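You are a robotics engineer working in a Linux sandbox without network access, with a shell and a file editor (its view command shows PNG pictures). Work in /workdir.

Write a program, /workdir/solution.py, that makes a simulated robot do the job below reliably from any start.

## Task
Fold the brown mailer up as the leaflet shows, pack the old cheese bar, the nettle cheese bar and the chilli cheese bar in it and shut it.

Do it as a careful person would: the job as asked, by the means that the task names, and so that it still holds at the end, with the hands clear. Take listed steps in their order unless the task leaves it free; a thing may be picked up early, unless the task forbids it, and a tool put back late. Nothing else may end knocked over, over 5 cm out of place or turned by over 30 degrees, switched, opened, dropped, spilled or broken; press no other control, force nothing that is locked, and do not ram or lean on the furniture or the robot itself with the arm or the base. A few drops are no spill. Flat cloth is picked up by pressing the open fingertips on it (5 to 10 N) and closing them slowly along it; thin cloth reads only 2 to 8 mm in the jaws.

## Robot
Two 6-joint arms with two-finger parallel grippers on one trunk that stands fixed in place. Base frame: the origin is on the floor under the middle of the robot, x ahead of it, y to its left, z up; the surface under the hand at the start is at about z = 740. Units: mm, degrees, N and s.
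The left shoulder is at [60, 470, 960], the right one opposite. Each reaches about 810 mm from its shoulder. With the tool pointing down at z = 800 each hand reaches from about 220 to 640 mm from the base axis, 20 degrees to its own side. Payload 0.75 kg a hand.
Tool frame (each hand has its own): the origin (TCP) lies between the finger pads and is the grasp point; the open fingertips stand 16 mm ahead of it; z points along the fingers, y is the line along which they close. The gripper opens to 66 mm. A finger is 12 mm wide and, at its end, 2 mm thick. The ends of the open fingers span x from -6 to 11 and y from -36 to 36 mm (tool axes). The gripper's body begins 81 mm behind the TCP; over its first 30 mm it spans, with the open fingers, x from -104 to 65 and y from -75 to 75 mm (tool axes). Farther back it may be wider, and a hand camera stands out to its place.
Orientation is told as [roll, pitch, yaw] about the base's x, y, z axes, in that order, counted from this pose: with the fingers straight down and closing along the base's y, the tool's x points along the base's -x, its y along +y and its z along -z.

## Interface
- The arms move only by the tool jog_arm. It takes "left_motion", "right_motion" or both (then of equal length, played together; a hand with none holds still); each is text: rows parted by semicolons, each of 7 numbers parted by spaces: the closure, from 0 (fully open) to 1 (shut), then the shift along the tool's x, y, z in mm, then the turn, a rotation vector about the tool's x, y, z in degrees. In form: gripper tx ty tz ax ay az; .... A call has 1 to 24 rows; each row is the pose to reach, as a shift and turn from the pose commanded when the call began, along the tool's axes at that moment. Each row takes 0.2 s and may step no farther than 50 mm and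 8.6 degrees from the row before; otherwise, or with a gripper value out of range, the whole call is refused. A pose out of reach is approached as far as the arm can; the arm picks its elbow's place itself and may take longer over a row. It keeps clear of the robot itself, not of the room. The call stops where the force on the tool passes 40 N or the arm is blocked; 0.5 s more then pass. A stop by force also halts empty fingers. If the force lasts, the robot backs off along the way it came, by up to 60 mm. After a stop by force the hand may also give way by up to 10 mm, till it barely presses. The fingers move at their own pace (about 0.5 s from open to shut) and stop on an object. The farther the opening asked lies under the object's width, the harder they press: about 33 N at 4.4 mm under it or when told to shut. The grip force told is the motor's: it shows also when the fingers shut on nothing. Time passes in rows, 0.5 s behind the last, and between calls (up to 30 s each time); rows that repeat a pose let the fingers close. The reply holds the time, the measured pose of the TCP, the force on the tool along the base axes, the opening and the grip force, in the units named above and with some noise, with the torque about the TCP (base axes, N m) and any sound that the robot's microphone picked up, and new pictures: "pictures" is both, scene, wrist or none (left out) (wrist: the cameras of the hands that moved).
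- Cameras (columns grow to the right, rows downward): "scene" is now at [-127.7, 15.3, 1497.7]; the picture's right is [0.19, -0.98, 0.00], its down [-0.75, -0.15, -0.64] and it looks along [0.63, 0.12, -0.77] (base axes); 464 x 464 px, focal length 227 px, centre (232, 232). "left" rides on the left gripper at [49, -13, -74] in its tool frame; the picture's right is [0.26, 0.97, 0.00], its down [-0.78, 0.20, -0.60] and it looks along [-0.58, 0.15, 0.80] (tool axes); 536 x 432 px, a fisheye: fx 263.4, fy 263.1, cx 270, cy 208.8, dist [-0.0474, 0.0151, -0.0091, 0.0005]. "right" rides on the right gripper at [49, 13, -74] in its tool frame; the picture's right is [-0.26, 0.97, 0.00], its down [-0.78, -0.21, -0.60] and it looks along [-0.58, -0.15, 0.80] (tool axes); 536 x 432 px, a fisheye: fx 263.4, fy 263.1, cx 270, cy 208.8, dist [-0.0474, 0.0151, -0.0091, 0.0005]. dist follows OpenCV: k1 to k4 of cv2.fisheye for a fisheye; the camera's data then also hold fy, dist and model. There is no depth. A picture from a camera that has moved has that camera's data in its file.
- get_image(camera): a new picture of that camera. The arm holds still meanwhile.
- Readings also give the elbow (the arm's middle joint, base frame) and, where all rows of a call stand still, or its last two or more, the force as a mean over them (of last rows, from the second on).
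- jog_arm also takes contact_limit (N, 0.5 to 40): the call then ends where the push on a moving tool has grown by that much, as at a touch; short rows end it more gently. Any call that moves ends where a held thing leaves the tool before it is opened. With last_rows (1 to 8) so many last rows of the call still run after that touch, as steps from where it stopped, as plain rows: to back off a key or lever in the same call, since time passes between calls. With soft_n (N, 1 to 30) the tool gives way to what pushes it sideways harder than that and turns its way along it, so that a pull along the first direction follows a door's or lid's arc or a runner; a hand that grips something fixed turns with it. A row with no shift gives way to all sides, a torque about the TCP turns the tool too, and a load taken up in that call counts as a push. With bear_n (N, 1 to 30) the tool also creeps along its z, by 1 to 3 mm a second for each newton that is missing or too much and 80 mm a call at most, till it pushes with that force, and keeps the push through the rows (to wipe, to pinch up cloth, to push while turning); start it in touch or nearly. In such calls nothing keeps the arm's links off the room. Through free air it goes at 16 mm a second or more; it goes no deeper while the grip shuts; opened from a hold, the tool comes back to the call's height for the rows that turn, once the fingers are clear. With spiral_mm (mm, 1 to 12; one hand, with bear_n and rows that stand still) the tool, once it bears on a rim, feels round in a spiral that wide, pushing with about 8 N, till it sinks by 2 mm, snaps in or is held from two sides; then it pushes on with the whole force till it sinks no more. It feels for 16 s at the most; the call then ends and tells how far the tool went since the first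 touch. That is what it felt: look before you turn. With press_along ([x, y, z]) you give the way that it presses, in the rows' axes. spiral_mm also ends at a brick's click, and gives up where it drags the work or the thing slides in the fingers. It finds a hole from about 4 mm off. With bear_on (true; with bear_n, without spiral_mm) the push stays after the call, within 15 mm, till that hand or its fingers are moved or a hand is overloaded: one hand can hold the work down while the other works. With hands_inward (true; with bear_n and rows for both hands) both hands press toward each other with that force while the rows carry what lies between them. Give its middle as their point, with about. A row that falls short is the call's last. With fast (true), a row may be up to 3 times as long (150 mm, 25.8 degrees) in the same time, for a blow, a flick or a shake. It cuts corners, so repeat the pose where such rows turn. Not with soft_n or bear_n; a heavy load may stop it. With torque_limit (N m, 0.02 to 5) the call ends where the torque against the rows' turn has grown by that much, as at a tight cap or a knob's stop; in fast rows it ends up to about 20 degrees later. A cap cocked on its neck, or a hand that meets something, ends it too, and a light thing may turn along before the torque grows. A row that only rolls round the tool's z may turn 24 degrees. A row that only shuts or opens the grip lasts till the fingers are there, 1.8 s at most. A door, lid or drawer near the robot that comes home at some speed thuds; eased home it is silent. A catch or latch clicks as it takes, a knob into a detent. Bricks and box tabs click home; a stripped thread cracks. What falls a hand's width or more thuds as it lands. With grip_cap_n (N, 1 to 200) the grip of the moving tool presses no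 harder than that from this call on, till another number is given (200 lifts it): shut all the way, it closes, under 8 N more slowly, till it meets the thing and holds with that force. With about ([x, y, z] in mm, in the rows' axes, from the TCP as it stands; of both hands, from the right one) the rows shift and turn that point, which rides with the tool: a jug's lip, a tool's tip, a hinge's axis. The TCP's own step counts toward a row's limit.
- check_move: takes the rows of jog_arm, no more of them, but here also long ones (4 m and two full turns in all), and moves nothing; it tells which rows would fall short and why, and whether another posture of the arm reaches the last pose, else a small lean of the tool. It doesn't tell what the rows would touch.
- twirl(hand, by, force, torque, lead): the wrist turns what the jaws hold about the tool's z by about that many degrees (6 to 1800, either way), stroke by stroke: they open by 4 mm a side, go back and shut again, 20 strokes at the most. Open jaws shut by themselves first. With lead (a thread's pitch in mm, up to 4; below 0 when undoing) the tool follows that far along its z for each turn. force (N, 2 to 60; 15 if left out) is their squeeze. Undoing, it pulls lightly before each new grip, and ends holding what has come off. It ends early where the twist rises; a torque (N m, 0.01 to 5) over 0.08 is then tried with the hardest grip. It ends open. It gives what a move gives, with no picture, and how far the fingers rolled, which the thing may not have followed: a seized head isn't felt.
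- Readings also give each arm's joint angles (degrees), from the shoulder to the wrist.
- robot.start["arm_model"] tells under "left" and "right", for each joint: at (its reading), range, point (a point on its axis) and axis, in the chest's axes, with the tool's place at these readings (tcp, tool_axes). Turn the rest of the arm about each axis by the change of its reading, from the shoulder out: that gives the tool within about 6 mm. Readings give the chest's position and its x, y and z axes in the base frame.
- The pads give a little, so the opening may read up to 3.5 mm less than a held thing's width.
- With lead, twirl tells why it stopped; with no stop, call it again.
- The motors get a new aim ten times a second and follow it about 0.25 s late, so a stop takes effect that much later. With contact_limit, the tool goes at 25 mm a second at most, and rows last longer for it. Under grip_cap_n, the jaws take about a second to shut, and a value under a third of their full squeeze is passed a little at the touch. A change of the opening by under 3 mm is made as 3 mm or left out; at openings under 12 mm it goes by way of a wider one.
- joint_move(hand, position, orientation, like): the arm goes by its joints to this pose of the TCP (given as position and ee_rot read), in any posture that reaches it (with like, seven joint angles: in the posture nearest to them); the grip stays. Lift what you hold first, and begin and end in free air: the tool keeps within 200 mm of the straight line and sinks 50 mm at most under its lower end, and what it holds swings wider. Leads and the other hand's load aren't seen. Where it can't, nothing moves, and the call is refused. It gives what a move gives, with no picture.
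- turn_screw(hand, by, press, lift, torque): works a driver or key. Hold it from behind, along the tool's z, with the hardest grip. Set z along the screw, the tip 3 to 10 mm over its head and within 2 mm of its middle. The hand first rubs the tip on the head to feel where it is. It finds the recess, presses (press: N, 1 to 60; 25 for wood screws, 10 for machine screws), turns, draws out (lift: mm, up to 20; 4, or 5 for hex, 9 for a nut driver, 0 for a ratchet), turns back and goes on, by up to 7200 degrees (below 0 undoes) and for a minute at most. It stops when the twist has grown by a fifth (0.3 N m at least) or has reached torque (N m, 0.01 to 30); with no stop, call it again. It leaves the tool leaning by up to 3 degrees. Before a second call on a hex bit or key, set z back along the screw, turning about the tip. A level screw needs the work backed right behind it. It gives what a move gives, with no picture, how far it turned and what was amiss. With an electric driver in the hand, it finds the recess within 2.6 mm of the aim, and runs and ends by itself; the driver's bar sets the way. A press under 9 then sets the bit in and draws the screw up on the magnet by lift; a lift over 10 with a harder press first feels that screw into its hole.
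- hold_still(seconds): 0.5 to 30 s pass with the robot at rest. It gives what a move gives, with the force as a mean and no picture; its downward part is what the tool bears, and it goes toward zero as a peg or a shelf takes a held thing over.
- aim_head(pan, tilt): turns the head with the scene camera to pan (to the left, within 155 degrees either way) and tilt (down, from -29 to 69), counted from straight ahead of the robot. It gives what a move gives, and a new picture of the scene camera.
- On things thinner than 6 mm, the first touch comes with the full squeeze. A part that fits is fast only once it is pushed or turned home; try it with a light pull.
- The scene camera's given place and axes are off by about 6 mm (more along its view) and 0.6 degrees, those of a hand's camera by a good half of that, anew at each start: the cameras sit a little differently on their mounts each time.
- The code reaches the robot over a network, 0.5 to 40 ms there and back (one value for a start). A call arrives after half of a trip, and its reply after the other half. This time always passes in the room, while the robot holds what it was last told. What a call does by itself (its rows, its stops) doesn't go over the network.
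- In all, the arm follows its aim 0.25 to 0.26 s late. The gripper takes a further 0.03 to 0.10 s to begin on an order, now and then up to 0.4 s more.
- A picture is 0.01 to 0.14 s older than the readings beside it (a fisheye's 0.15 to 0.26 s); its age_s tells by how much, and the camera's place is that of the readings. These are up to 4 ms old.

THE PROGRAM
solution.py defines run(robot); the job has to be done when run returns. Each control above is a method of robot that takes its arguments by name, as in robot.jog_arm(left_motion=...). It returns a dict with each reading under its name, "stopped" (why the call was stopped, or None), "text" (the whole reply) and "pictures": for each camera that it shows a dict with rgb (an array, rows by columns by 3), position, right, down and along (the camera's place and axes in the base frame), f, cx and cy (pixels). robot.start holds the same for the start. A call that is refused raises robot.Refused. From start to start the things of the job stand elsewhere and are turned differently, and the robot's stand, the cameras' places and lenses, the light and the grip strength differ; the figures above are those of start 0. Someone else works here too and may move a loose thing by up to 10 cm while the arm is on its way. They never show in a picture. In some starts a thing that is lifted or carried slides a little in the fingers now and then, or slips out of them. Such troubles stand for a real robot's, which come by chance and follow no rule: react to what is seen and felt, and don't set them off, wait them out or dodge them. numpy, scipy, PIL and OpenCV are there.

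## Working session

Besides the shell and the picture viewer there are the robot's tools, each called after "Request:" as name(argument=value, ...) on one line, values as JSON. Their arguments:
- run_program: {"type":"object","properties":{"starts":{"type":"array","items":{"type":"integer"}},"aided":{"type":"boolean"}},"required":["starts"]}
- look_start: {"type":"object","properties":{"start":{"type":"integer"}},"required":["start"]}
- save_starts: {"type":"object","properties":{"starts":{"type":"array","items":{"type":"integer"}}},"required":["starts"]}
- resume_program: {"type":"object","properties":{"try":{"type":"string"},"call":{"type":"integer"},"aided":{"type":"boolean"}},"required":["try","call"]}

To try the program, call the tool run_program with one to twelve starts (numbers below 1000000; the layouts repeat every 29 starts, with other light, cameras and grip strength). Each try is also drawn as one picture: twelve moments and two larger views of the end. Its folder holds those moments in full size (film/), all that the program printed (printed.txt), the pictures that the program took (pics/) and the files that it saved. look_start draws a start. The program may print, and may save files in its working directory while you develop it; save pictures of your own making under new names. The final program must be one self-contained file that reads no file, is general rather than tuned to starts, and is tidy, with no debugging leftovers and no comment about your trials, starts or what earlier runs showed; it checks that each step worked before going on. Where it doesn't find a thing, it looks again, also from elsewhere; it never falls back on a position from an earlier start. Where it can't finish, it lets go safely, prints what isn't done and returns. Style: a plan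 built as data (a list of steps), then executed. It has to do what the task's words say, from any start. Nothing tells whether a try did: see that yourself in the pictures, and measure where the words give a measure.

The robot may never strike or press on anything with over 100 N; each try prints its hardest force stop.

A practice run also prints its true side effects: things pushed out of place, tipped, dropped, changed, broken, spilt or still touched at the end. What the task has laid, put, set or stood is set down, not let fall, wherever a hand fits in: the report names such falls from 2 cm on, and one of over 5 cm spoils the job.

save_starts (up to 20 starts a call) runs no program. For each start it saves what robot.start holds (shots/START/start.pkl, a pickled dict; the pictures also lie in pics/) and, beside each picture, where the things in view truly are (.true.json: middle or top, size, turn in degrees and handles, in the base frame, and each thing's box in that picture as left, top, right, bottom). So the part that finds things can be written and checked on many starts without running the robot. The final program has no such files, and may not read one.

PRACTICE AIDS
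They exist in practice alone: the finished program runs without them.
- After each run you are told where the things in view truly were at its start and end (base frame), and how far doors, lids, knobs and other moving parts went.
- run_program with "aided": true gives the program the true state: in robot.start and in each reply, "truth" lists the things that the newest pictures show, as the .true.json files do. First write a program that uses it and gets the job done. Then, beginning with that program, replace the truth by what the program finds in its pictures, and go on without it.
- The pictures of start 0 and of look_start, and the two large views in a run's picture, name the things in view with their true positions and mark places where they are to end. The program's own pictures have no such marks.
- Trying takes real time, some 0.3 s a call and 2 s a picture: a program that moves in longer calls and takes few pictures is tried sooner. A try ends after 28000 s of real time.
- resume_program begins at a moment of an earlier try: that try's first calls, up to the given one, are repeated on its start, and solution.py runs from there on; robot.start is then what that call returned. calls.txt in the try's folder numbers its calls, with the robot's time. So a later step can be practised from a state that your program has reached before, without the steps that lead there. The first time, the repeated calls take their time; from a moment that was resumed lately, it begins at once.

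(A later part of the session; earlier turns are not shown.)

View /workdir/tmp/a.png

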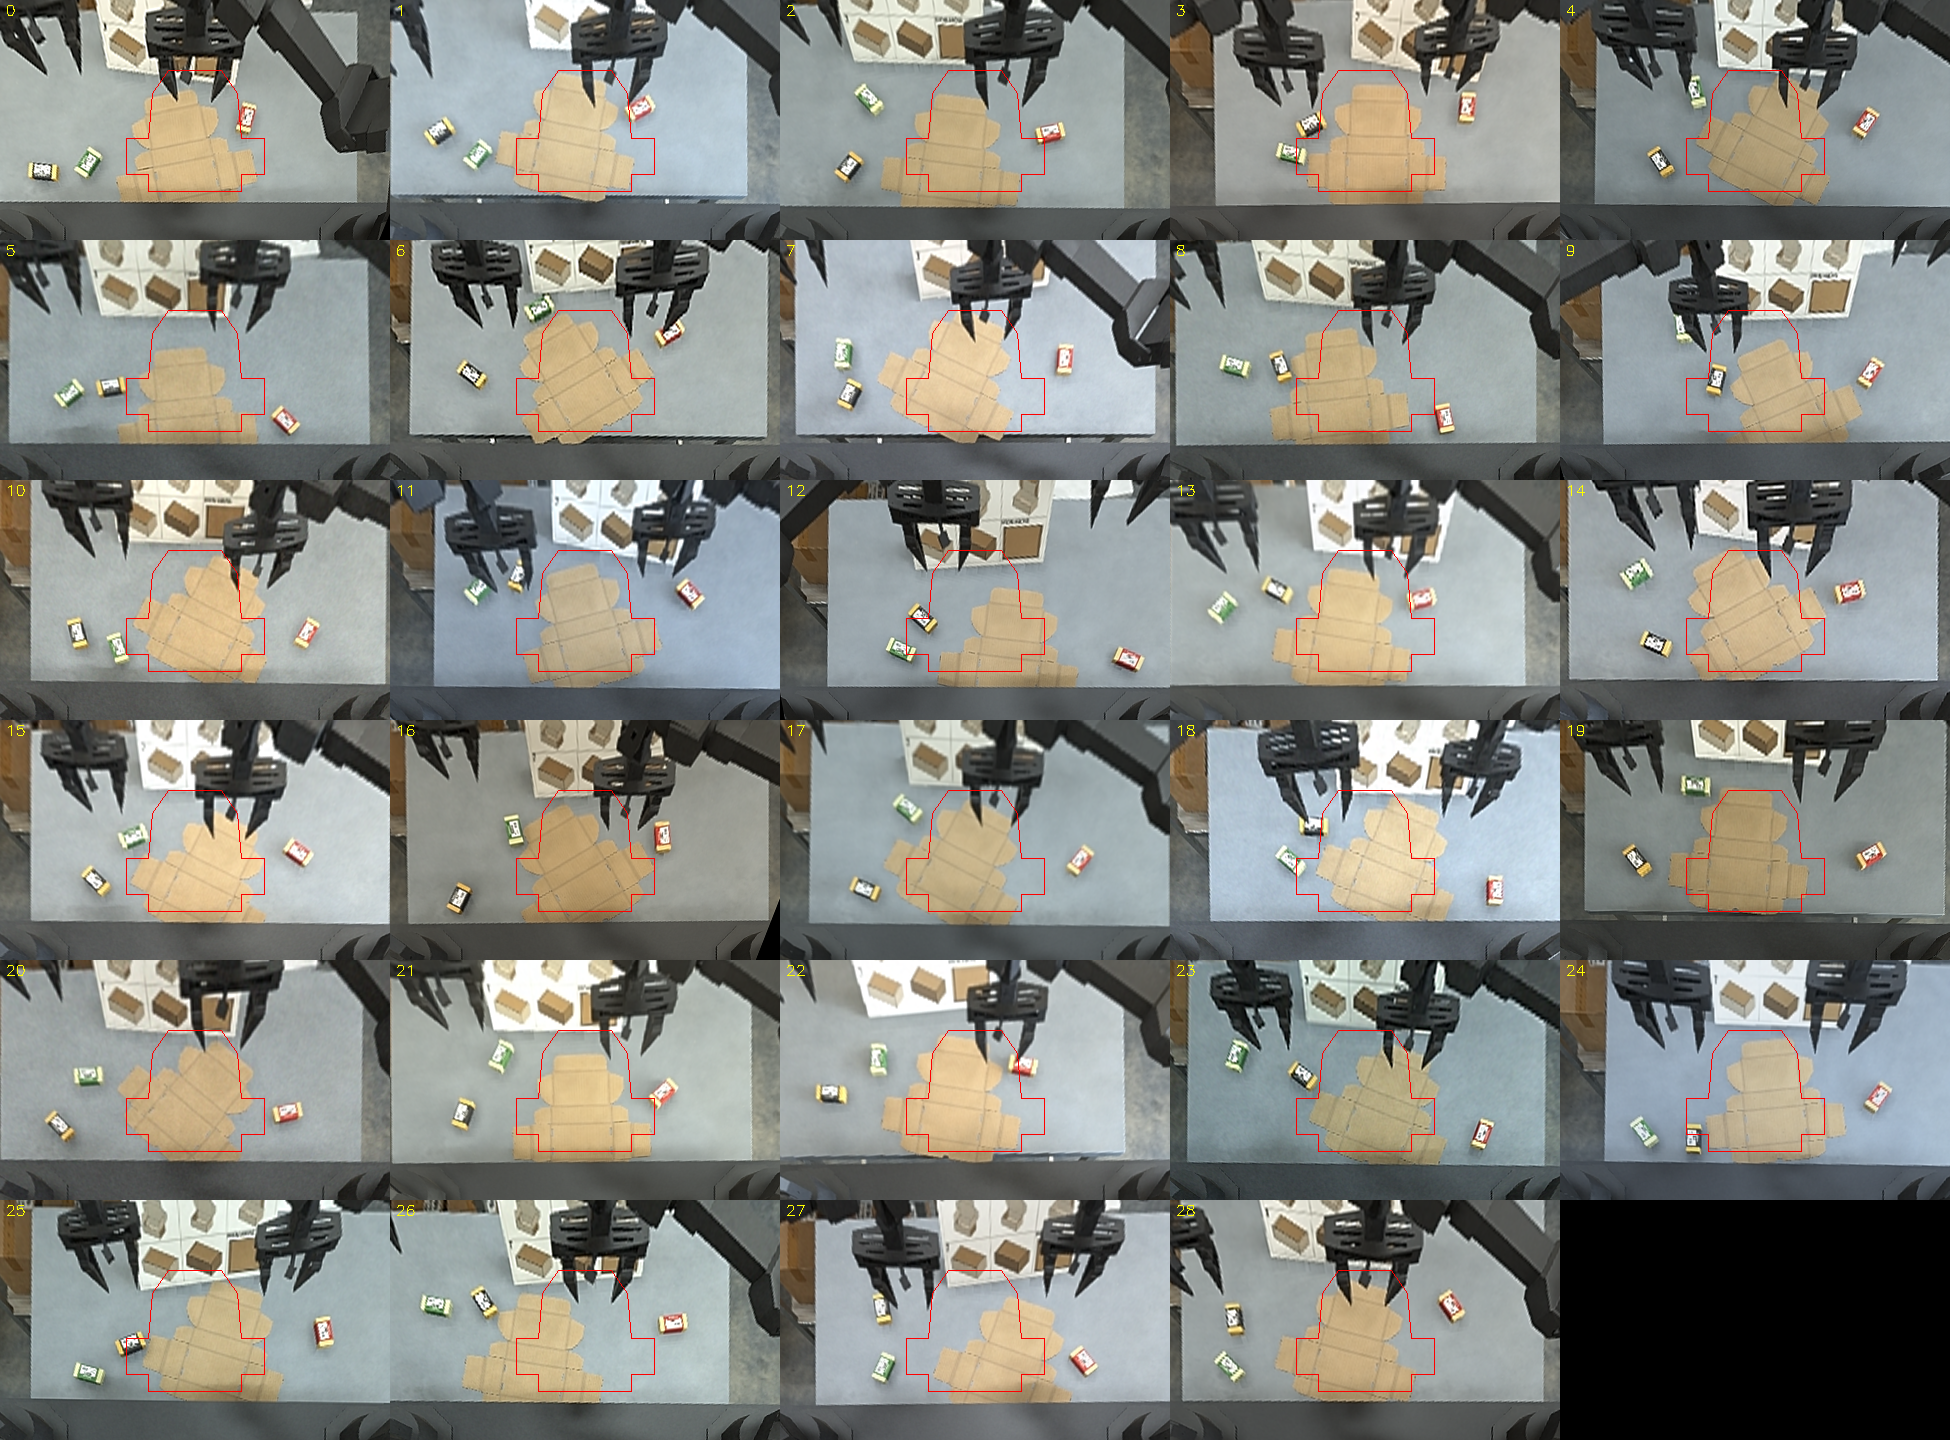

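```bash
cd /workdir && ls && cat kin.py && cat arm0.py
```

```text
arm0.py
build.sh
caldata.py
e1.py
kin.py
mont.py
pics
runs
shots
showlog.py
solution.py
start0
t_cal.py
t_cal2.py
t_cal3.py
t_fing.py
t_k.py
t_k2.py
t_k3.py
t_lay.py
t_outline.py
t_tips.py
t_track.py
tmp
vfit.py
vis.py
import numpy as np, cv2
from scipy.spatial.transform import Rotation as Rot
R0=np.diag([-1.,1,-1])
def rpy2R(r): return Rot.from_euler('xyz',r,degrees=True).as_matrix()@R0
def R2rpy(R): return Rot.from_matrix(R@R0).as_euler('xyz',degrees=True)
def rv(v): return Rot.from_rotvec(np.radians(v)).as_matrix()
def unit(v): v=np.asarray(v,float); return v/np.linalg.norm(v)
SH={'left':np.array([60.,470,960]),'right':np.array([60.,-470,960])}
L1,OFF,L2,L3=305.85,11.227,300.,199.7
def fk(h,q):
    s=-1 if h=='left' else 1
    A=rv([0,0,s*q[0]])
    el=SH[h]+A@rv([0,q[1]+OFF,0])@[0,0,L1]
    B=A@rv([0,q[1]+q[3],0])
    w=el+B@[0,0,L2]
    C=B@rv([0,0,s*q[4]])@rv([0,q[5],0])@rv([0,0,s*q[6]])
    return w+C@[0,0,L3],C,el,w
def ik(h,p,R,near=None):
    s=-1 if h=='left' else 1
    w=np.asarray(p)-L3*R[:,2]; d=w-SH[h]; r=np.hypot(d[0],d[1]); D=np.linalg.norm(d)
    if D>L1+L2-0.5: return None
    q0=np.degrees(np.arctan2(d[1],d[0]))
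    el=np.degrees(np.arccos((D*D-L1*L1-L2*L2)/(2*L1*L2)))
    a=np.degrees(np.arctan2(r,d[2])-np.arccos((L1*L1+D*D-L2*L2)/(2*L1*D)))
    q1=a-OFF; q3=el+OFF
    B=rv([0,0,q0])@rv([0,q1+q3,0])
    e=Rot.from_matrix(B.T@R).as_euler('ZYZ',degrees=True)
    q=np.array([s*q0,q1,0,q3,s*e[0],e[1],s*e[2]]); f=q*[1,1,1,1,1,-1,1]-[0,0,0,0,180*np.sign(q[4]),0,180*np.sign(q[6])]
    if near is None: return q
    return min((q,f),key=lambda x:np.abs(x-near).sum())
def lookR(z,x):
    z=unit(z); x=unit(np.asarray(x,float)-z*np.dot(x,z)); return np.column_stack([x,np.cross(z,x),z])
import pickle
LOG=[]
def run(robot):
    try: main(robot)
    finally: pickle.dump(LOG,open('log.pkl','wb'))
JI=[0,1,3,4,5,6]
FRIC=np.array([.14,.63,0,.45,.3,.3,.2])
def sag(h,q):
    p,C,el,w=fk(h,q); s=-1 if h=='left' else 1
    A=rv([0,0,s*q[0]]); ax=A[:,1]; B=A@rv([0,q[1]+q[3],0]); ax5=B@rv([0,0,s*q[4]])[:,1]
    g=lambda a,o:np.cross(a,p-o)[2]/1000
    return np.array([0,.15-1.9*g(ax,SH[h]),0,.35,-3.5*g(s*B[:,2],w),-1.3*g(ax5,w),0])
KQ=np.array([70,255,1e9,235,85,88,12])
def jac(h,q,tip=(0,0,0)):
    p,C,el,w=fk(h,q); s=-1 if h=='left' else 1; p=p+C@tip
    A=rv([0,0,s*q[0]]); B=A@rv([0,q[1]+q[3],0])
    ax=np.array([s*A[:,2],A[:,1],0*p,A[:,1],s*B[:,2],B@rv([0,0,s*q[4]])[:,1],s*C[:,2]]); o=np.array([SH[h],SH[h],p,el,w,w,w])
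    return np.vstack([np.cross(ax,p-o).T/1000,ax.T])
def slerp(Ra,Rb,t): return Ra@Rot.from_rotvec(Rot.from_matrix(Ra.T@Rb).as_rotvec()*t).as_matrix()
def ang(Ra,Rb): return np.degrees(Rot.from_matrix(Ra.T@Rb).magnitude())
class Arm:
    def __init__(s,h,c):
        c=np.array(c,float); s.h=h; s.grip=0.; s.q=None; s.F=np.zeros(3); s.state=np.zeros(7)
        s.bt=c[:3]; s.br=rv(c[3:6]); s.off=np.insert(c[6:12],2,0); s.tt=c[12:15]; s.tr=rv([c[15],c[16],0])
    def true(s,q):
        p,R=fk(s.h,q+s.off)[:2]; return SH[s.h]+s.br@(p+R@s.tt-SH[s.h])+s.bt,s.br@R@s.tr
    def read(s,r): return s.true(ik(s.h,np.array(r[s.h+'_position']),rpy2R(r[s.h+'_ee_rot']),np.array(r[s.h+'_joint angles'])))
    def joints(s,p,R):
        Rm=s.br.T@R@s.tr.T; q=ik(s.h,SH[s.h]+s.br.T@(p-s.bt-SH[s.h])-Rm@s.tt,Rm,s.q)
        if q is None: raise RuntimeError('unreachable %s %s'%(s.h,p))
        return q-s.off
    def comp(s,p,R,F,tip):
        q=s.joints(p,R); dq=(q-s.q+180)%360-180; s.state=np.clip(s.state+dq/.1,-1,1); s.q=q; s.des=(p,R)
        return fk(s.h,q-sag(s.h,q)+FRIC*s.state+np.degrees(jac(s.h,q,tip)[:3].T@F/KQ))[:2]
class Rig:
    def __init__(s,robot,cal):
        s.robot=robot; s.last=robot.start; s.arm={h:Arm(h,cal[h]) for h in cal}; s.B=np.eye(3); s.o=np.zeros(3)
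    def resume(s,up=0):
        for h,a in s.arm.items():
            p,R=a.read(s.last); a.grip=1-s.last[h+'_opening']/66; a.q=np.array(s.last[h+'_joint angles'])
            s.jump(h,p+[0,0,up],R,world=True)
    def frame(s,x,y,yaw): s.B=rv([0,0,yaw]); s.o=np.array([x,y,740.])
    def jump(s,h,p,R,tip=(0,0,0),world=False):
        a=s.arm[h]; p=np.array(p,float)
        if not world: p=s.o+s.B@p; R=s.B@R; a.q=np.array([0,0,0,0,0,60,0.])
        p=p-R@tip; a.q=q=a.joints(p,R); a.state[:]=0; a.F=np.zeros(3); a.tip=np.array(tip,float); a.des=(p,R); a.cmd=fk(h,q-sag(h,q))[:2]
        s.last=s.robot.joint_move(hand=h,position=[float(x) for x in a.cmd[0]],orientation=[float(x) for x in R2rpy(a.cmd[1])],like=[float(x) for x in q])
    def where(s,h,tip=(0,0,0)):
        p,R=s.arm[h].read(s.last); return s.B.T@(p+R@tip-s.o)
    def go(s,step=10.,pictures=None,opt={},**paths):
        """paths: hand -> list of dict(p,R,tip,g); way points of both hands are passed together"""
        n=max(len(v) for v in paths.values()); rows={h:[] for h in paths}
        for i in range(n):
            seg={}; m=1
            for h,v in paths.items():
                a=s.arm[h]; w=v[min(i,len(v)-1)]; tip=np.array(w.get('tip',a.tip),float); p0,Ra=a.des; tip0=a.tip if w.get('m') else tip; p0=p0+Ra@tip0; a.tip=tip
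                Rb=s.B@w['R'] if 'R' in w else Ra
                p1=s.o+s.B@np.array(w['p'],float) if 'p' in w else p0+s.B@np.array(w.get('d',(0,0,0)),float)*(i<len(v))
                seg[h]=(p0,p1,Ra,Rb,tip0,tip,a.grip,w.get('g',a.grip),a.F,s.B@np.array(w['F'],float) if 'F' in w else a.F)
                m=max(m,np.linalg.norm(p1-p0)/w.get('step',step),ang(Ra,Rb)/6,w.get('n',1))
            m=int(np.ceil(m-1e-6))
            for h,(p0,p1,Ra,Rb,tip0,tip1,g0,g1,F0,F1) in seg.items():
                a=s.arm[h]
                for k in range(1,m+1):
                    R=slerp(Ra,Rb,k/m); tip=tip0+(tip1-tip0)*k/m; rows[h].append((g0+(g1-g0)*k/m,*a.comp(p0+(p1-p0)*k/m-R@tip,R,F0+(F1-F0)*k/m,tip)))
                a.grip=g1; a.F=F1
        N=len(next(iter(rows.values())))
        for i in range(0,N,24):
            kw=dict(opt)
            for h in rows:
                a=s.arm[h]; p,R=a.cmd
                kw[h+'_motion']=';'.join('%.3f '%g+' '.join('%.3f'%x for x in np.r_[R.T@(P-p),np.degrees(Rot.from_matrix(R.T@Q).as_rotvec())]) for g,P,Q in rows[h][i:i+24])
                a.cmd=rows[h][min(N,i+24)-1][1:]
            if pictures and i+24>=N: kw['pictures']=pictures
            s.last=s.robot.jog_arm(**kw); LOG.append(({h:(a.cmd,a.des,a.F,a.q,a.state.copy()) for h,a in s.arm.items() if hasattr(a,'cmd')},{k:v for k,v in s.last.items() if k!='pictures'}))
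            if s.last['stopped']: print('STOP',s.last['stopped'],truth(s.last)); raise SystemExit
        return s.last
    def say(s,tag,h,tip=None):
        a=s.arm[h]; tip=a.tip if tip is None else tip; d=s.B.T@(a.des[0]+a.des[1]@tip-s.o)
        print(tag,h[0],'at',s.where(h,tip).round(1),'want',d.round(1),'F',(s.B.T@s.last[h+'_wrist_force']).round(0),'op',s.last[h+'_opening'],'|',truth(s.last),s.last.get('sound',''))
def fin(s,w): return (4.5,s*w/2,16)
def grip(s,w,**k): return dict(g=1-w/66,tip=fin(s,w),m=1,**k)
def hinge(r,n): return [t['now'] for t in r['truth'] if t['name']=='brown mailer '+n][0]
def truth(r):
    o=[]
    for t in r.get('truth',{}).get('things',[]) if isinstance(r.get('truth'),dict) else r.get('truth',[]):
        n=t['name'].replace('brown mailer','').split()
        if t['name']=='brown mailer': o.append('M%d,%d,%d y%d t%d'%(*t['centre'],t['yaw']+90,t['tilt']))
        elif 'now' in t and abs(t['now'])>.4: o.append(''.join(w[0] for w in n)+'=%.0f'%t['now'])
    return ' '.join(sorted(o))
def tilt(az,t,down='y',roll=0):
    """fingers lean t degrees from straight down toward azimuth az; the named tool axis is the one that points down"""
    z=rv([0,0,az])@[np.sin(np.radians(t)),0,-np.cos(np.radians(t))]; d=rv([0,0,az])@[-np.cos(np.radians(t)),0,-np.sin(np.radians(t))]
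    x={'x':d,'-x':-d,'y':np.cross(d,z),'-y':-np.cross(d,z)}[down]
    return lookR(z,x)@rv([0,0,roll])
```

```bash
cd /workdir && cat e1.py && cat caldata.py && cat vis.py && cat vfit.py && ls runs
```

```text
def cs(a): return np.cos(np.radians(a)),np.sin(np.radians(a))
def back(th,ep,ga):
    c,s=cs(th); u=np.array([c,0,s]); n=np.array([-s,0,c]); out=cs(ep)[0]*np.array([0,1,0])+cs(ep)[1]*n; c,s=cs(ga)
    return lookR(-c*out-s*u,s*out-c*u)
def onback(th,r,y,d=0):
    c,s=cs(th); return np.array([59+r*c-d*s,y,1.5+r*s+d*c])
def main(robot):
    r=Rig(robot,CAL[19]); r.frame(370,39,-5)
    A=fin(-1,66); B=fin(1,66); h='left'; P=(84,97,3)
    r.jump(h,(84,97,40),back(0,88,0),A)
    r.jump('right',(20,-10,80),tilt(60,35,'-x'),fin(0,0))
    r.go(left=[dict(p=(84,97,10)),dict(p=P,step=3),dict(F=(0,0,-18),n=2)],right=[dict(g=1)],pictures='wrist'); r.say('b',h)
    r.go(left=[dict(g=1,tip=fin(-1,55),m=1,n=5),dict(n=3)],opt=dict(grip_cap_n=6)); r.say('c',h)
    r.go(left=[dict(R=back(0,122,0),tip=fin(-1,r.last['left_opening']),m=1),dict(n=8)]); r.say('t',h)
    r.go(left=[dict(g=0,tip=A,m=1,n=2),dict(n=2),dict(F=(0,0,0),n=2),dict(d=(0,0,25)),dict(p=(100,172,25),tip=B,R=back(0,40,0))]); r.say('o',h)
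    r.go(left=[dict(p=(100,165,8)),dict(p=(100,160,4),step=3)],right=[dict(p=(25,45,12)),dict(p=(25,45,3),step=3),dict(F=(0,0,-22),n=2)]); r.say('h','right'); r.say('s',h)
    r.go(left=[dict(p=(102,106,3.5),step=6)],pictures='wrist'); r.say('s',h)
    for th,ep,ga,rr,y in ((12,36,5,43,102),(30,28,15,42,98),(50,15,28,40,98),(72,0,40,36,100)):
        r.go(left=[dict(p=onback(th,rr,y,-1.5),R=back(th,ep,ga),step=5)]); r.say('u%d'%th,h)
    robot.get_image(camera='left')
    r.go(left=[dict(g=1,tip=fin(1,3),m=1,n=8),dict(n=3)],opt=dict(grip_cap_n=30)); r.say('c',h)
    r.go(right=[dict(F=(0,0,0),n=2),dict(d=(-10,-30,40)),dict(p=(-20,-220,140),step=30)]); r.say('c',h)
    for th in (90,110,130):
        r.go(left=[dict(p=onback(th,36,100,-1.5),R=back(th,0,40),F=(0,0,-4))]); r.say('r%d'%th,h)
    r.go(left=[dict(n=20)],pictures='both'); r.say('w',h)
    r.go(left=[dict(p=onback(th,36,100,-1.5),R=back(th,0,40),F=(0,0,0)) for th in (115,100,82)]+[dict(g=.5,tip=fin(0,0),m=1,n=2),dict(n=2),dict(d=(8,75,60))],pictures='both'); r.say('e',h)
CAL={0: {'left': [4.4, 2.643, 2.583, -0.138, 0.531, 0.221, -0.452, -0.331, 0.334, 1.763, 0.679, -0.225, -0.948, 0.254, 0.249, 0.119, 0.012, -0.875, 0.319, 6.774, -0.062, -0.026, -0.319], 'right': [-0.889, 0.668, 3.574, -0.301, 0.269, 0.252, 0.514, 0.008, 0.061, -1.721, -1.622, 1.266, -0.775, 0.254, -0.487, 0.071, 0.003, 3.469, 2.195, -1.043, 0.025, -0.082, 0.269]}, 19: {'left': [-1.367, -0.338, 2.196, -0.058, 0.414, 0.055, -0.112, 0.173, -0.43, 0.436, -0.444, 5.434, -0.72, 0.261, -0.512, 0.133, 0.18, 0.148, -1.1, -1.126, 0.008, 0.157, -0.114], 'right': [8.313, -1.715, 2.891, -0.13, 1.053, -0.004, -0.009, -0.804, -0.114, 0.097, 2.141, -0.525, -0.991, 0.021, 0.122, -0.025, -0.344, -1.521, 2.411, -4.498, -0.034, -0.108, 0.086]}}
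for _s in CAL.values():
    for _v in _s.values(): _v[2]-=3
np.set_printoptions(suppress=True)
import numpy as np, cv2, json
from kin import *
def load(path):
    c=json.load(open(path+'.json')); c={k:(np.array(v) if isinstance(v,list) else v) for k,v in c.items()}
    c['rgb']=cv2.imread(path+'.png')[:,:,::-1].copy(); return c
def camR(c):
    R=np.column_stack([c['right'],c['down'],c['along']]); u,s,vt=np.linalg.svd(R); return u@vt
def proj(c,P,R=None,t=None):
    R=camR(c) if R is None else R; t=c['position'] if t is None else t
    q=(np.asarray(P)-t)@R
    if 'dist' in c:
        r=np.hypot(q[...,0],q[...,1])+1e-9; th=np.arctan2(r,q[...,2]); k=c['dist']; t2=th*th
        d=th*(1+t2*(k[0]+t2*(k[1]+t2*(k[2]+t2*k[3]))))/r
        return np.stack([c['cx']+c['f']*d*q[...,0],c['cy']+c['fy']*d*q[...,1]],-1)
    return np.stack([c['cx']+c['f']*q[...,0]/q[...,2],c['cy']+c['f']*q[...,1]/q[...,2]],-1)
def rays(c,uv):
    uv=np.asarray(uv,float)
    x=(uv[...,0]-c['cx'])/c['f']; y=(uv[...,1]-c['cy'])/c.get('fy',c['f'])
    if 'dist' in c:
        d=np.hypot(x,y)+1e-9; th=d.copy(); k=c['dist']
        for _ in range(8):
            t2=th*th; th=d/(1+t2*(k[0]+t2*(k[1]+t2*(k[2]+t2*k[3]))))
        return np.stack([np.sin(th)*x/d,np.sin(th)*y/d,np.cos(th)],-1)
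    v=np.stack([x,y,np.ones_like(x)],-1); return v/np.linalg.norm(v,axis=-1,keepdims=True)
def rect(c,cen,yaw,R=None,t=None,s=2.,z=743,xr=(-140,300),yr=(-250,250)):
    X,Y=np.meshgrid(np.arange(xr[1],xr[0],-1/s),np.arange(yr[1],yr[0],-1/s),indexing='ij')
    P=np.stack([X,Y,0*X],-1)@rv([0,0,yaw]).T+[cen[0],cen[1],z]
    uv=proj(c,P,R,t).astype(np.float32)
    return cv2.remap(c['rgb'],uv[...,0],uv[...,1],cv2.INTER_CUBIC)
from vis import *
import pickle
from scipy.optimize import least_squares
from scipy.ndimage import map_coordinates
np.set_printoptions(precision=2,suppress=True,linewidth=200)
def mount(h):
    s=1 if h=='left' else -1
    return np.array([48.6,-s*12.9,-73.9]),Rot.from_euler('ZYZ',[s*165.2,36.64,-90],degrees=True).as_matrix()
def fpts(o,m=(9.67,-.74,16.06,.17,.18,.5,-.34,.09)):
    x1,x2,z,e,ax,ay,dx,dy=m;P=[];T=[]
    for s in (1,-1):
        c1=np.array([x1,s*(o/2+e),z]);c2=np.array([x2,s*(o/2+e),z]);a=np.array([ax,s*ay,-1]);d=np.array([dx,s*dy,-1])
        for t in np.linspace(2.5,22,10): P.append(c1+a*t);T.append(a*s)
        for t in np.linspace(.25,.75,5): P.append(c2+(c1-c2)*t);T.append(unit(c1-c2)*s)
        for t in np.linspace(4,35,10): P.append(c2+d*t);T.append(-d*s)
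    return np.array(P),np.array(T)
def fit_mount(h,pics):
    X=np.zeros(6);P,T=fpts(66);t0,R0_=mount(h)
    for rng in (12,6,3,2):
        obs=[]
        for c in pics:
            t=t0+X[:3];R=R0_@rv(X[3:]);uv=proj(c,P,R,t);tt=proj(c,P+T*.1,R,t)-uv;tt/=np.linalg.norm(tt,axis=1,keepdims=True);n=np.c_[tt[:,1],-tt[:,0]]
            lum=cv2.GaussianBlur(c['rgb'].astype(np.float32).mean(2),(0,0),.6);ss=np.arange(-rng,rng+.01,.25)
            U=uv[:,None]+n[:,None]*ss[:,None];v=map_coordinates(lum,[U[...,1],U[...,0]],order=1)
            if np.mean(v[:,-1]-v[:,0])<0: n=-n;v=v[:,::-1];U=U[:,::-1]
            g=np.gradient(v,axis=1);j=g.argmax(1);ok=(v[:,-1]-v[:,0]>35)&(j>0)&(j<len(ss)-1)
            obs.append((ok,U[np.arange(len(P)),j],n))
        def res(x):
            uv=proj(pics[0],P,R0_@rv(x[3:]),t0+x[:3])
            return np.r_[np.concatenate([((uv-U)*n).sum(1)[ok] for ok,U,n in obs])/np.sqrt(len(pics)),x/[3,3,3,.3,.3,.3]*.4]
        X=least_squares(res,X,loss='soft_l1',f_scale=.3).x
    return t0+X[:3],R0_@rv(X[3:]),X
HALF=[[(-119,13),(-119,99)],[(-117,104),(-115,130),(-101,156),(-67,156)],[(-58,167),(-54.6,225)],[(-53,227.7),(-44,227.7)],[(-19,227.7),(19,227.7)],[(44,227.7),(53,227.7)],[(54.6,225),(58,167)],[(67,156),(101,156),(115,130),(116.7,106)],
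 [(127,108.5),(133,116.5),(141,124),(150,131),(160,137),(170,142),(209.5,142),(227,93)],[(236,87.5),(266,87.5),(273.5,86),(280,82),(284,75.5),(285.5,68),(285.5,0)],
 [(-42,95),(-21,95)][::-1],[(-42,99.7),(-21,99.7)],[(21,95),(42,95)][::-1],[(21,99.7),(42,99.7)]]
HALF[-4:]=[x[::-1] for x in HALF[-4:]]
OP=[];ON=[];OID=[];SEG=[]
for pl in HALF:
    for a,b in zip(pl[:-1],pl[1:]):
        a=np.array(a,float);b=np.array(b,float);L=np.linalg.norm(b-a);t=(b-a)/L;n=np.array([-t[1],t[0]]);k=max(1,int(L/3));SEG.append((a,b))
        for s in (np.arange(k)+.5)/k*L:
            for sg in (1,-1): OP.append([*((a+t*s)*[1,sg]),3]);ON.append([*(n*[1,sg]),0]);OID.append(len(SEG)-1)
OP=np.array(OP);ON=np.array(ON);OID=np.array(OID)
def fmask(c,t,R,o):
    m=np.zeros(c['rgb'].shape[:2],np.uint8)
    for s in (1,-1):
        V=np.array([(10,0,16),(-1,0,16),(19,25,-34),(19,3,-34),(-18,25,-34),(-18,3,-34),(33,28,-48),(33,4,-48),(-27,28,-56),(-27,5,-56),(22,28,-72),(22,4,-72),(-24,4,-75),(-24,28,-75)],float)+[0,o/2,0];V[:,1]*=s
        for a in V:
            for b in V:
                for cc in V[:2]:
                    e=np.concatenate([np.linspace(a,b,6),np.linspace(b,cc,6),np.linspace(cc,a,6)]);cv2.fillPoly(m,[proj(c,e,R,t).round().astype(np.int32)],1)
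    yy,xx=np.mgrid[:432,:536];m|=(np.hypot(xx-270,yy-208.8)>262)|(xx<3)|(yy<3)|(xx>532)|(yy>428)
    return cv2.dilate(m,np.ones((9,9)))
def fit_flat(c,R,t,mask,P=OP,rngs=(22,12,6,3,2)):
    """R,t: camera in blank frame"""
    im=c['rgb'].astype(np.float32);ch=cv2.GaussianBlur(im[...,0]-im[...,2],(0,0),0.7)
    for rng in rngs:
        uv=proj(c,P,R,t);tt=proj(c,P+np.cross(ON,[0,0,.1]),R,t)-uv;n=np.c_[tt[:,1],-tt[:,0]];n/=np.linalg.norm(n,axis=1,keepdims=True);n*=np.sign(((proj(c,P+ON*.1,R,t)-uv)*n).sum(1))[:,None]
        ss=np.arange(-rng,rng+.01,.25);U=uv[:,None]+n[:,None]*ss[:,None];v=map_coordinates(ch,[U[...,1],U[...,0]],order=1)
        g=-np.gradient(v,axis=1)*4*(map_coordinates(mask,[U[...,1],U[...,0]],order=0,cval=1)==0);k=g.argmax(1);i=np.arange(len(P))
        ok=(g[i,k]>7)&(k>0)&(k<len(ss)-1)&(map_coordinates(mask,[uv[:,1],uv[:,0]],order=0,cval=1)==0)&(np.linalg.norm(P-t,axis=1)<420)
        if rng>6: ok&=OID<len(SEG)-4
        U=U[i,k][ok];nn=n[ok];PP=P[ok]
        res=lambda x:np.r_[((proj(c,PP,rv(x[:3])@R,t+x[3:])-U)*nn).sum(1),x[:3]*.1,x[3:]*.03]
        s=least_squares(res,np.zeros(6),loss='cauchy',f_scale=max(.4,rng/6));R=rv(s.x[:3])@R;t=t+s.x[3:]
    return R,t,ok,U,nn,s
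003_start1
004_start0
005_start0
006_start0
007_start0
007_start3
008_start0
009_start0
009_start19
010_start19
011_start19
012_start19
013_start19
014_start19
015_start19
016_start19
017_start19
018_start19
```

View /workdir/start0/pics/000_scene.png

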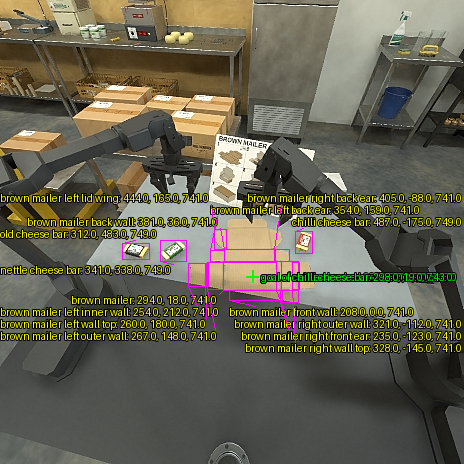

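```bash
cd /workdir && ls runs/018_start19 runs/018_start19/* | head -60 && cat runs/018_start19/printed.txt | cut -c1-250 && cat shots/19/pics/*scene.true.json 2>/dev/null | head -c 3000; ls shots/19 shots/19/*; ls -la tmp | head -40
```

```text
runs/018_start19/calls.txt
runs/018_start19/film.png
runs/018_start19/log.pkl
runs/018_start19/printed.txt
runs/018_start19/solution.py

runs/018_start19:
calls.txt
film
film.png
log.pkl
pics
printed.txt
solution.py

runs/018_start19/film:
00_0s.png
01_7s.png
02_12s.png
03_12s.png
04_18s.png
05_23s.png
06_31s.png
07_37s.png
08_43s.png
09_43s.png
10_48s.png
11_48s.png

runs/018_start19/pics:
000_left.json
000_left.png
000_right.json
000_right.png
000_scene.json
000_scene.png
003_left.json
003_left.png
003_right.json
003_right.png
011_left.json
011_left.png
017_left.json
017_left.png
025_left.json
025_left.png
025_scene.json
025_scene.png
026_left.json
026_left.png
026_scene.json
026_scene.png
b l at [83.6 98.5  0.5] want [84. 97.  3.] F [ 2. -1. 19.] op 66.0 | M370,39,742 y-5 t0 
c l at [83.3 99.7  0.3] want [84. 97.  3.] F [-5.  4. 20.] op 56.2 | M370,39,742 y-5 t0 
t l at [83.2 97.9  0.7] want [84. 97.  3.] F [-10.   7.  22.] op 54.5 | M370,40,742 y-5 t0 lbe=36 
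o l at [ 99.3 173.   25.7] want [100. 172.  25.] F [2. 1. 2.] op 65.5 | M370,40,742 y-5 t0 lbe=14 
h r at [25.4 46.2  4.9] want [25. 45.  3.] F [-1. -3. 27.] op 0.0 | M370,40,741 y-5 t0 lbe=14 
s l at [101.3 160.1   5.7] want [100. 160.   4.] F [-6.  1.  4.] op 65.5 | M370,40,741 y-5 t0 lbe=14 
s l at [104.5 111.7   2.6] want [102.  106.    3.5] F [-9.  5.  3.] op 65.9 | M370,40,741 y-5 t0 lbe=34 
u12 l at [103.8 108.7   3.9] want [101.4 102.    9. ] F [11. -1. -8.] op 66.0 | M370,40,741 y-5 t0 bw=4 lbe=36 
u30 l at [100.3 109.3  13.2] want [96.1 98.  21.2] F [ 11.  -1. -12.] op 66.0 | M370,40,741 y-5 t0 bw=13 lbe=49 
u50 l at [ 87.4 102.1  27. ] want [85.9 98.  31.2] F [-5.  2.  1.] op 65.6 | M370,40,741 y-5 t0 lbe=95 
u72 l at [ 73.  102.5  32.7] want [ 71.6 100.   35.3] F [ 9. -2. -6.] op 65.5 | M370,40,741 y-5 t0 lbe=96 
c l at [ 72.6 101.9  36. ] want [ 71.6 100.   35.3] F [-7.  2.  3.] op 0.0 | M370,40,741 y-5 t0 lbe=96 
c l at [ 73.2 101.8  36.1] want [ 71.6 100.   35.3] F [-7.  2.  3.] op 0.0 | M368,21,742 y-7 t0 lbe=69 
r90 l at [ 58.1 100.8  30.5] want [ 60.5 100.   37.5] F [ 8. -2. -6.] op 0.0 | M367,18,742 y-7 t0 lbe=54 
r110 l at [ 46.8 102.5  29.3] want [ 48.1 100.   35.8] F [ 7. -1. -6.] op 0.0 | M367,18,742 y-7 t0 lbe=54 
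r130 l at [ 46.1 101.9  30.7] want [ 37. 100.  30.] F [ 7. -2. -6.] op 0.0 | M367,18,742 y-7 t0 lbe=54 
w l at [ 45.7 102.   30.9] want [ 37. 100.  30.] F [ 6. -1. -5.] op 0.0 | M367,18,742 y-7 t0 lbe=54 
e l at [105.8 173.5  86.1] want [ 73.5 175.   96.9] F [-1. -1. -4.] op 33.0 | M367,19,742 y-6 t0 lbe=42 
{"time_s": 0.0, "things": [{"name": "brown mailer", "centre": [370.0, 39.0, 741.0], "size": [206.0, 118.0, 3.0], "yaw": -95.0, "tilt": 0, "foot_top_z": [740.0, 743.0], "box": [192, 254, 249, 285]}, {"name": "old cheese bar", "centre": [411.0, 369.0, 749.0], "size": [90.0, 46.0, 18.0], "yaw": -141.0, "tilt": 0, "foot_top_z": [740.0, 758.0], "box": [131, 246, 151, 267]}, {"name": "brown mailer inside", "top": [374.0, 39.0, 743.0], "size": [162.0, 91.0], "yaw": -95.0}, {"name": "nettle cheese bar", "centre": [654.0, 180.0, 749.0], "size": [90.0, 46.0, 18.0], "yaw": -92.0, "tilt": 0, "foot_top_z": [740.0, 758.0], "box": [185, 211, 206, 221]}, {"name": "chilli cheese bar", "centre": [436.0, -393.0, 749.0], "size": [90.0, 46.0, 18.0], "yaw": 121.0, "tilt": 0, "foot_top_z": [740.0, 758.0], "box": [316, 248, 341, 266]}, {"name": "brown mailer left inner wall", "centre": [387.0, 236.0, 741.0], "handles": [[389.0, 258.0, 741.0]], "moves": "turns", "axis": [1.0, -0.09, 0.0], "pivot": [385.0, 208.0, 741.0], "now": 0.0, "shut_open": [90.0, 0.0], "box": [161, 252, 183, 276]}, {"name": "brown mailer left wall top", "centre": [384.0, 204.0, 741.0], "moves": "turns", "axis": [1.0, -0.09, 0.0], "pivot": [384.0, 201.0, 741.0], "now": 0.0, "shut_open": [90.0, 0.0], "box": [176, 253, 185, 276]}, {"name": "brown mailer left outer wall", "centre": [382.0, 172.0, 741.0], "moves": "turns", "axis": [1.0, -0.09, 0.0], "pivot": [379.0, 142.0, 741.0], "now": -0.0, "shut_open": [90.0, 0.0], "box":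 [177, 252, 199, 279]}, {"name": "brown mailer left back ear", "centre": [468.0, 157.0, 741.0], "handles": [[466.0, 178.0, 741.0]], "moves": "turns", "axis": [1.0, -0.09, 0.0], "pivot": [468.0, 131.0, 741.0], "now": 0.0, "shut_open": [90.0, 0.0], "box": [187, 243, 203, 253]}, {"name": "brown mailer left front ear", "centre": [294.0, 172.0, 741.0], "handles": [[300.0, 193.0, 741.0]], "moves": "turns", "axis": [1.0, -0.09, 0.0], "pivot": [290.0, 146.0, 741.0], "now": -0.0, "shut_open": [90.0, 0.0], "box": [176, 278, 193, 292]}, {"name": "brown mailer right wall top", "centre": [356.0, -126.0, 741.0], "moves": "turns", "axis": [-1.0, 0.09, 0.0], "pivot": [356.0, -123.0, 741.0], "now": 0.0, "shut_open": [90.0, 0.0], "box": [263, 261, 265, 286]}, {"name": "brown mailer right inner wall", "centre": [353.0, -158.0, 741.0], "handles": [[351.0, -180.0, 741.0]], "moves": "turns", "axis": [-1.0, 0.09, 0.0], "pivot": [355.0, -129.0, 741.0], "now": 0.0, "shut_open": [90.0, 0.0], "box": [265, 261, 281, 287]}, {"name": "brown mailer right outer wall", "centre": [359.0, -93.0, 741.0], "moves": "turns", "axis": [-1.0, 0.09, 0.0], "pivot": [361.0, -64.0, 741.0], "now": -0.0, "shut_open": [90.0, 0.0], "box": [247, 258, 264, 287]}, {"name": "brown mailer right front ear", "centre": [272.0, -79.0, 741.0], "handles": [[274.0, -100.0, 741.0]], "moves": "turns", "axis": [-1.0, 0.09, 0.0], "pivot": [272.0, -53.0, 741.0], "now": -0.0, "shut_open": [90.0, 0.0], "box": [245, 285, 261, 299]}, {"name": "brown maishots/19/start.pkl

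shots/19:
pics
start.pkl

shots/19/pics:
000_left.json
000_left.png
000_left.true.json
000_right.json
000_right.png
000_right.true.json
000_scene.json
000_scene.png
000_scene.true.json
total 18484
drwxr-xr-x 2 agent agent    4096 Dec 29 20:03 .
drwxr-xr-x 7 agent agent    4096 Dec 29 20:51 ..
-rw-r--r-- 1 agent agent 4145208 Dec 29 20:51 a.png
-rw-r--r-- 1 agent agent 1081287 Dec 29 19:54 avg.png
-rw-r--r-- 1 agent agent 2405439 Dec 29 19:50 b.png
-rw-r--r-- 1 agent agent 1343868 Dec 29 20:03 calfit.pkl
-rw-r--r-- 1 agent agent 4024364 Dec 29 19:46 grid0.png
-rw-r--r-- 1 agent agent 3978456 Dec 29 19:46 grid1.png
-rw-r--r-- 1 agent agent 1606339 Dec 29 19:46 grid2.png
-rw-r--r-- 1 agent agent  163097 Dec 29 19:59 left.png
-rw-r--r-- 1 agent agent     200 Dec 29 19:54 off.npy
-rw-r--r-- 1 agent agent  145885 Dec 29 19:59 right.png
```

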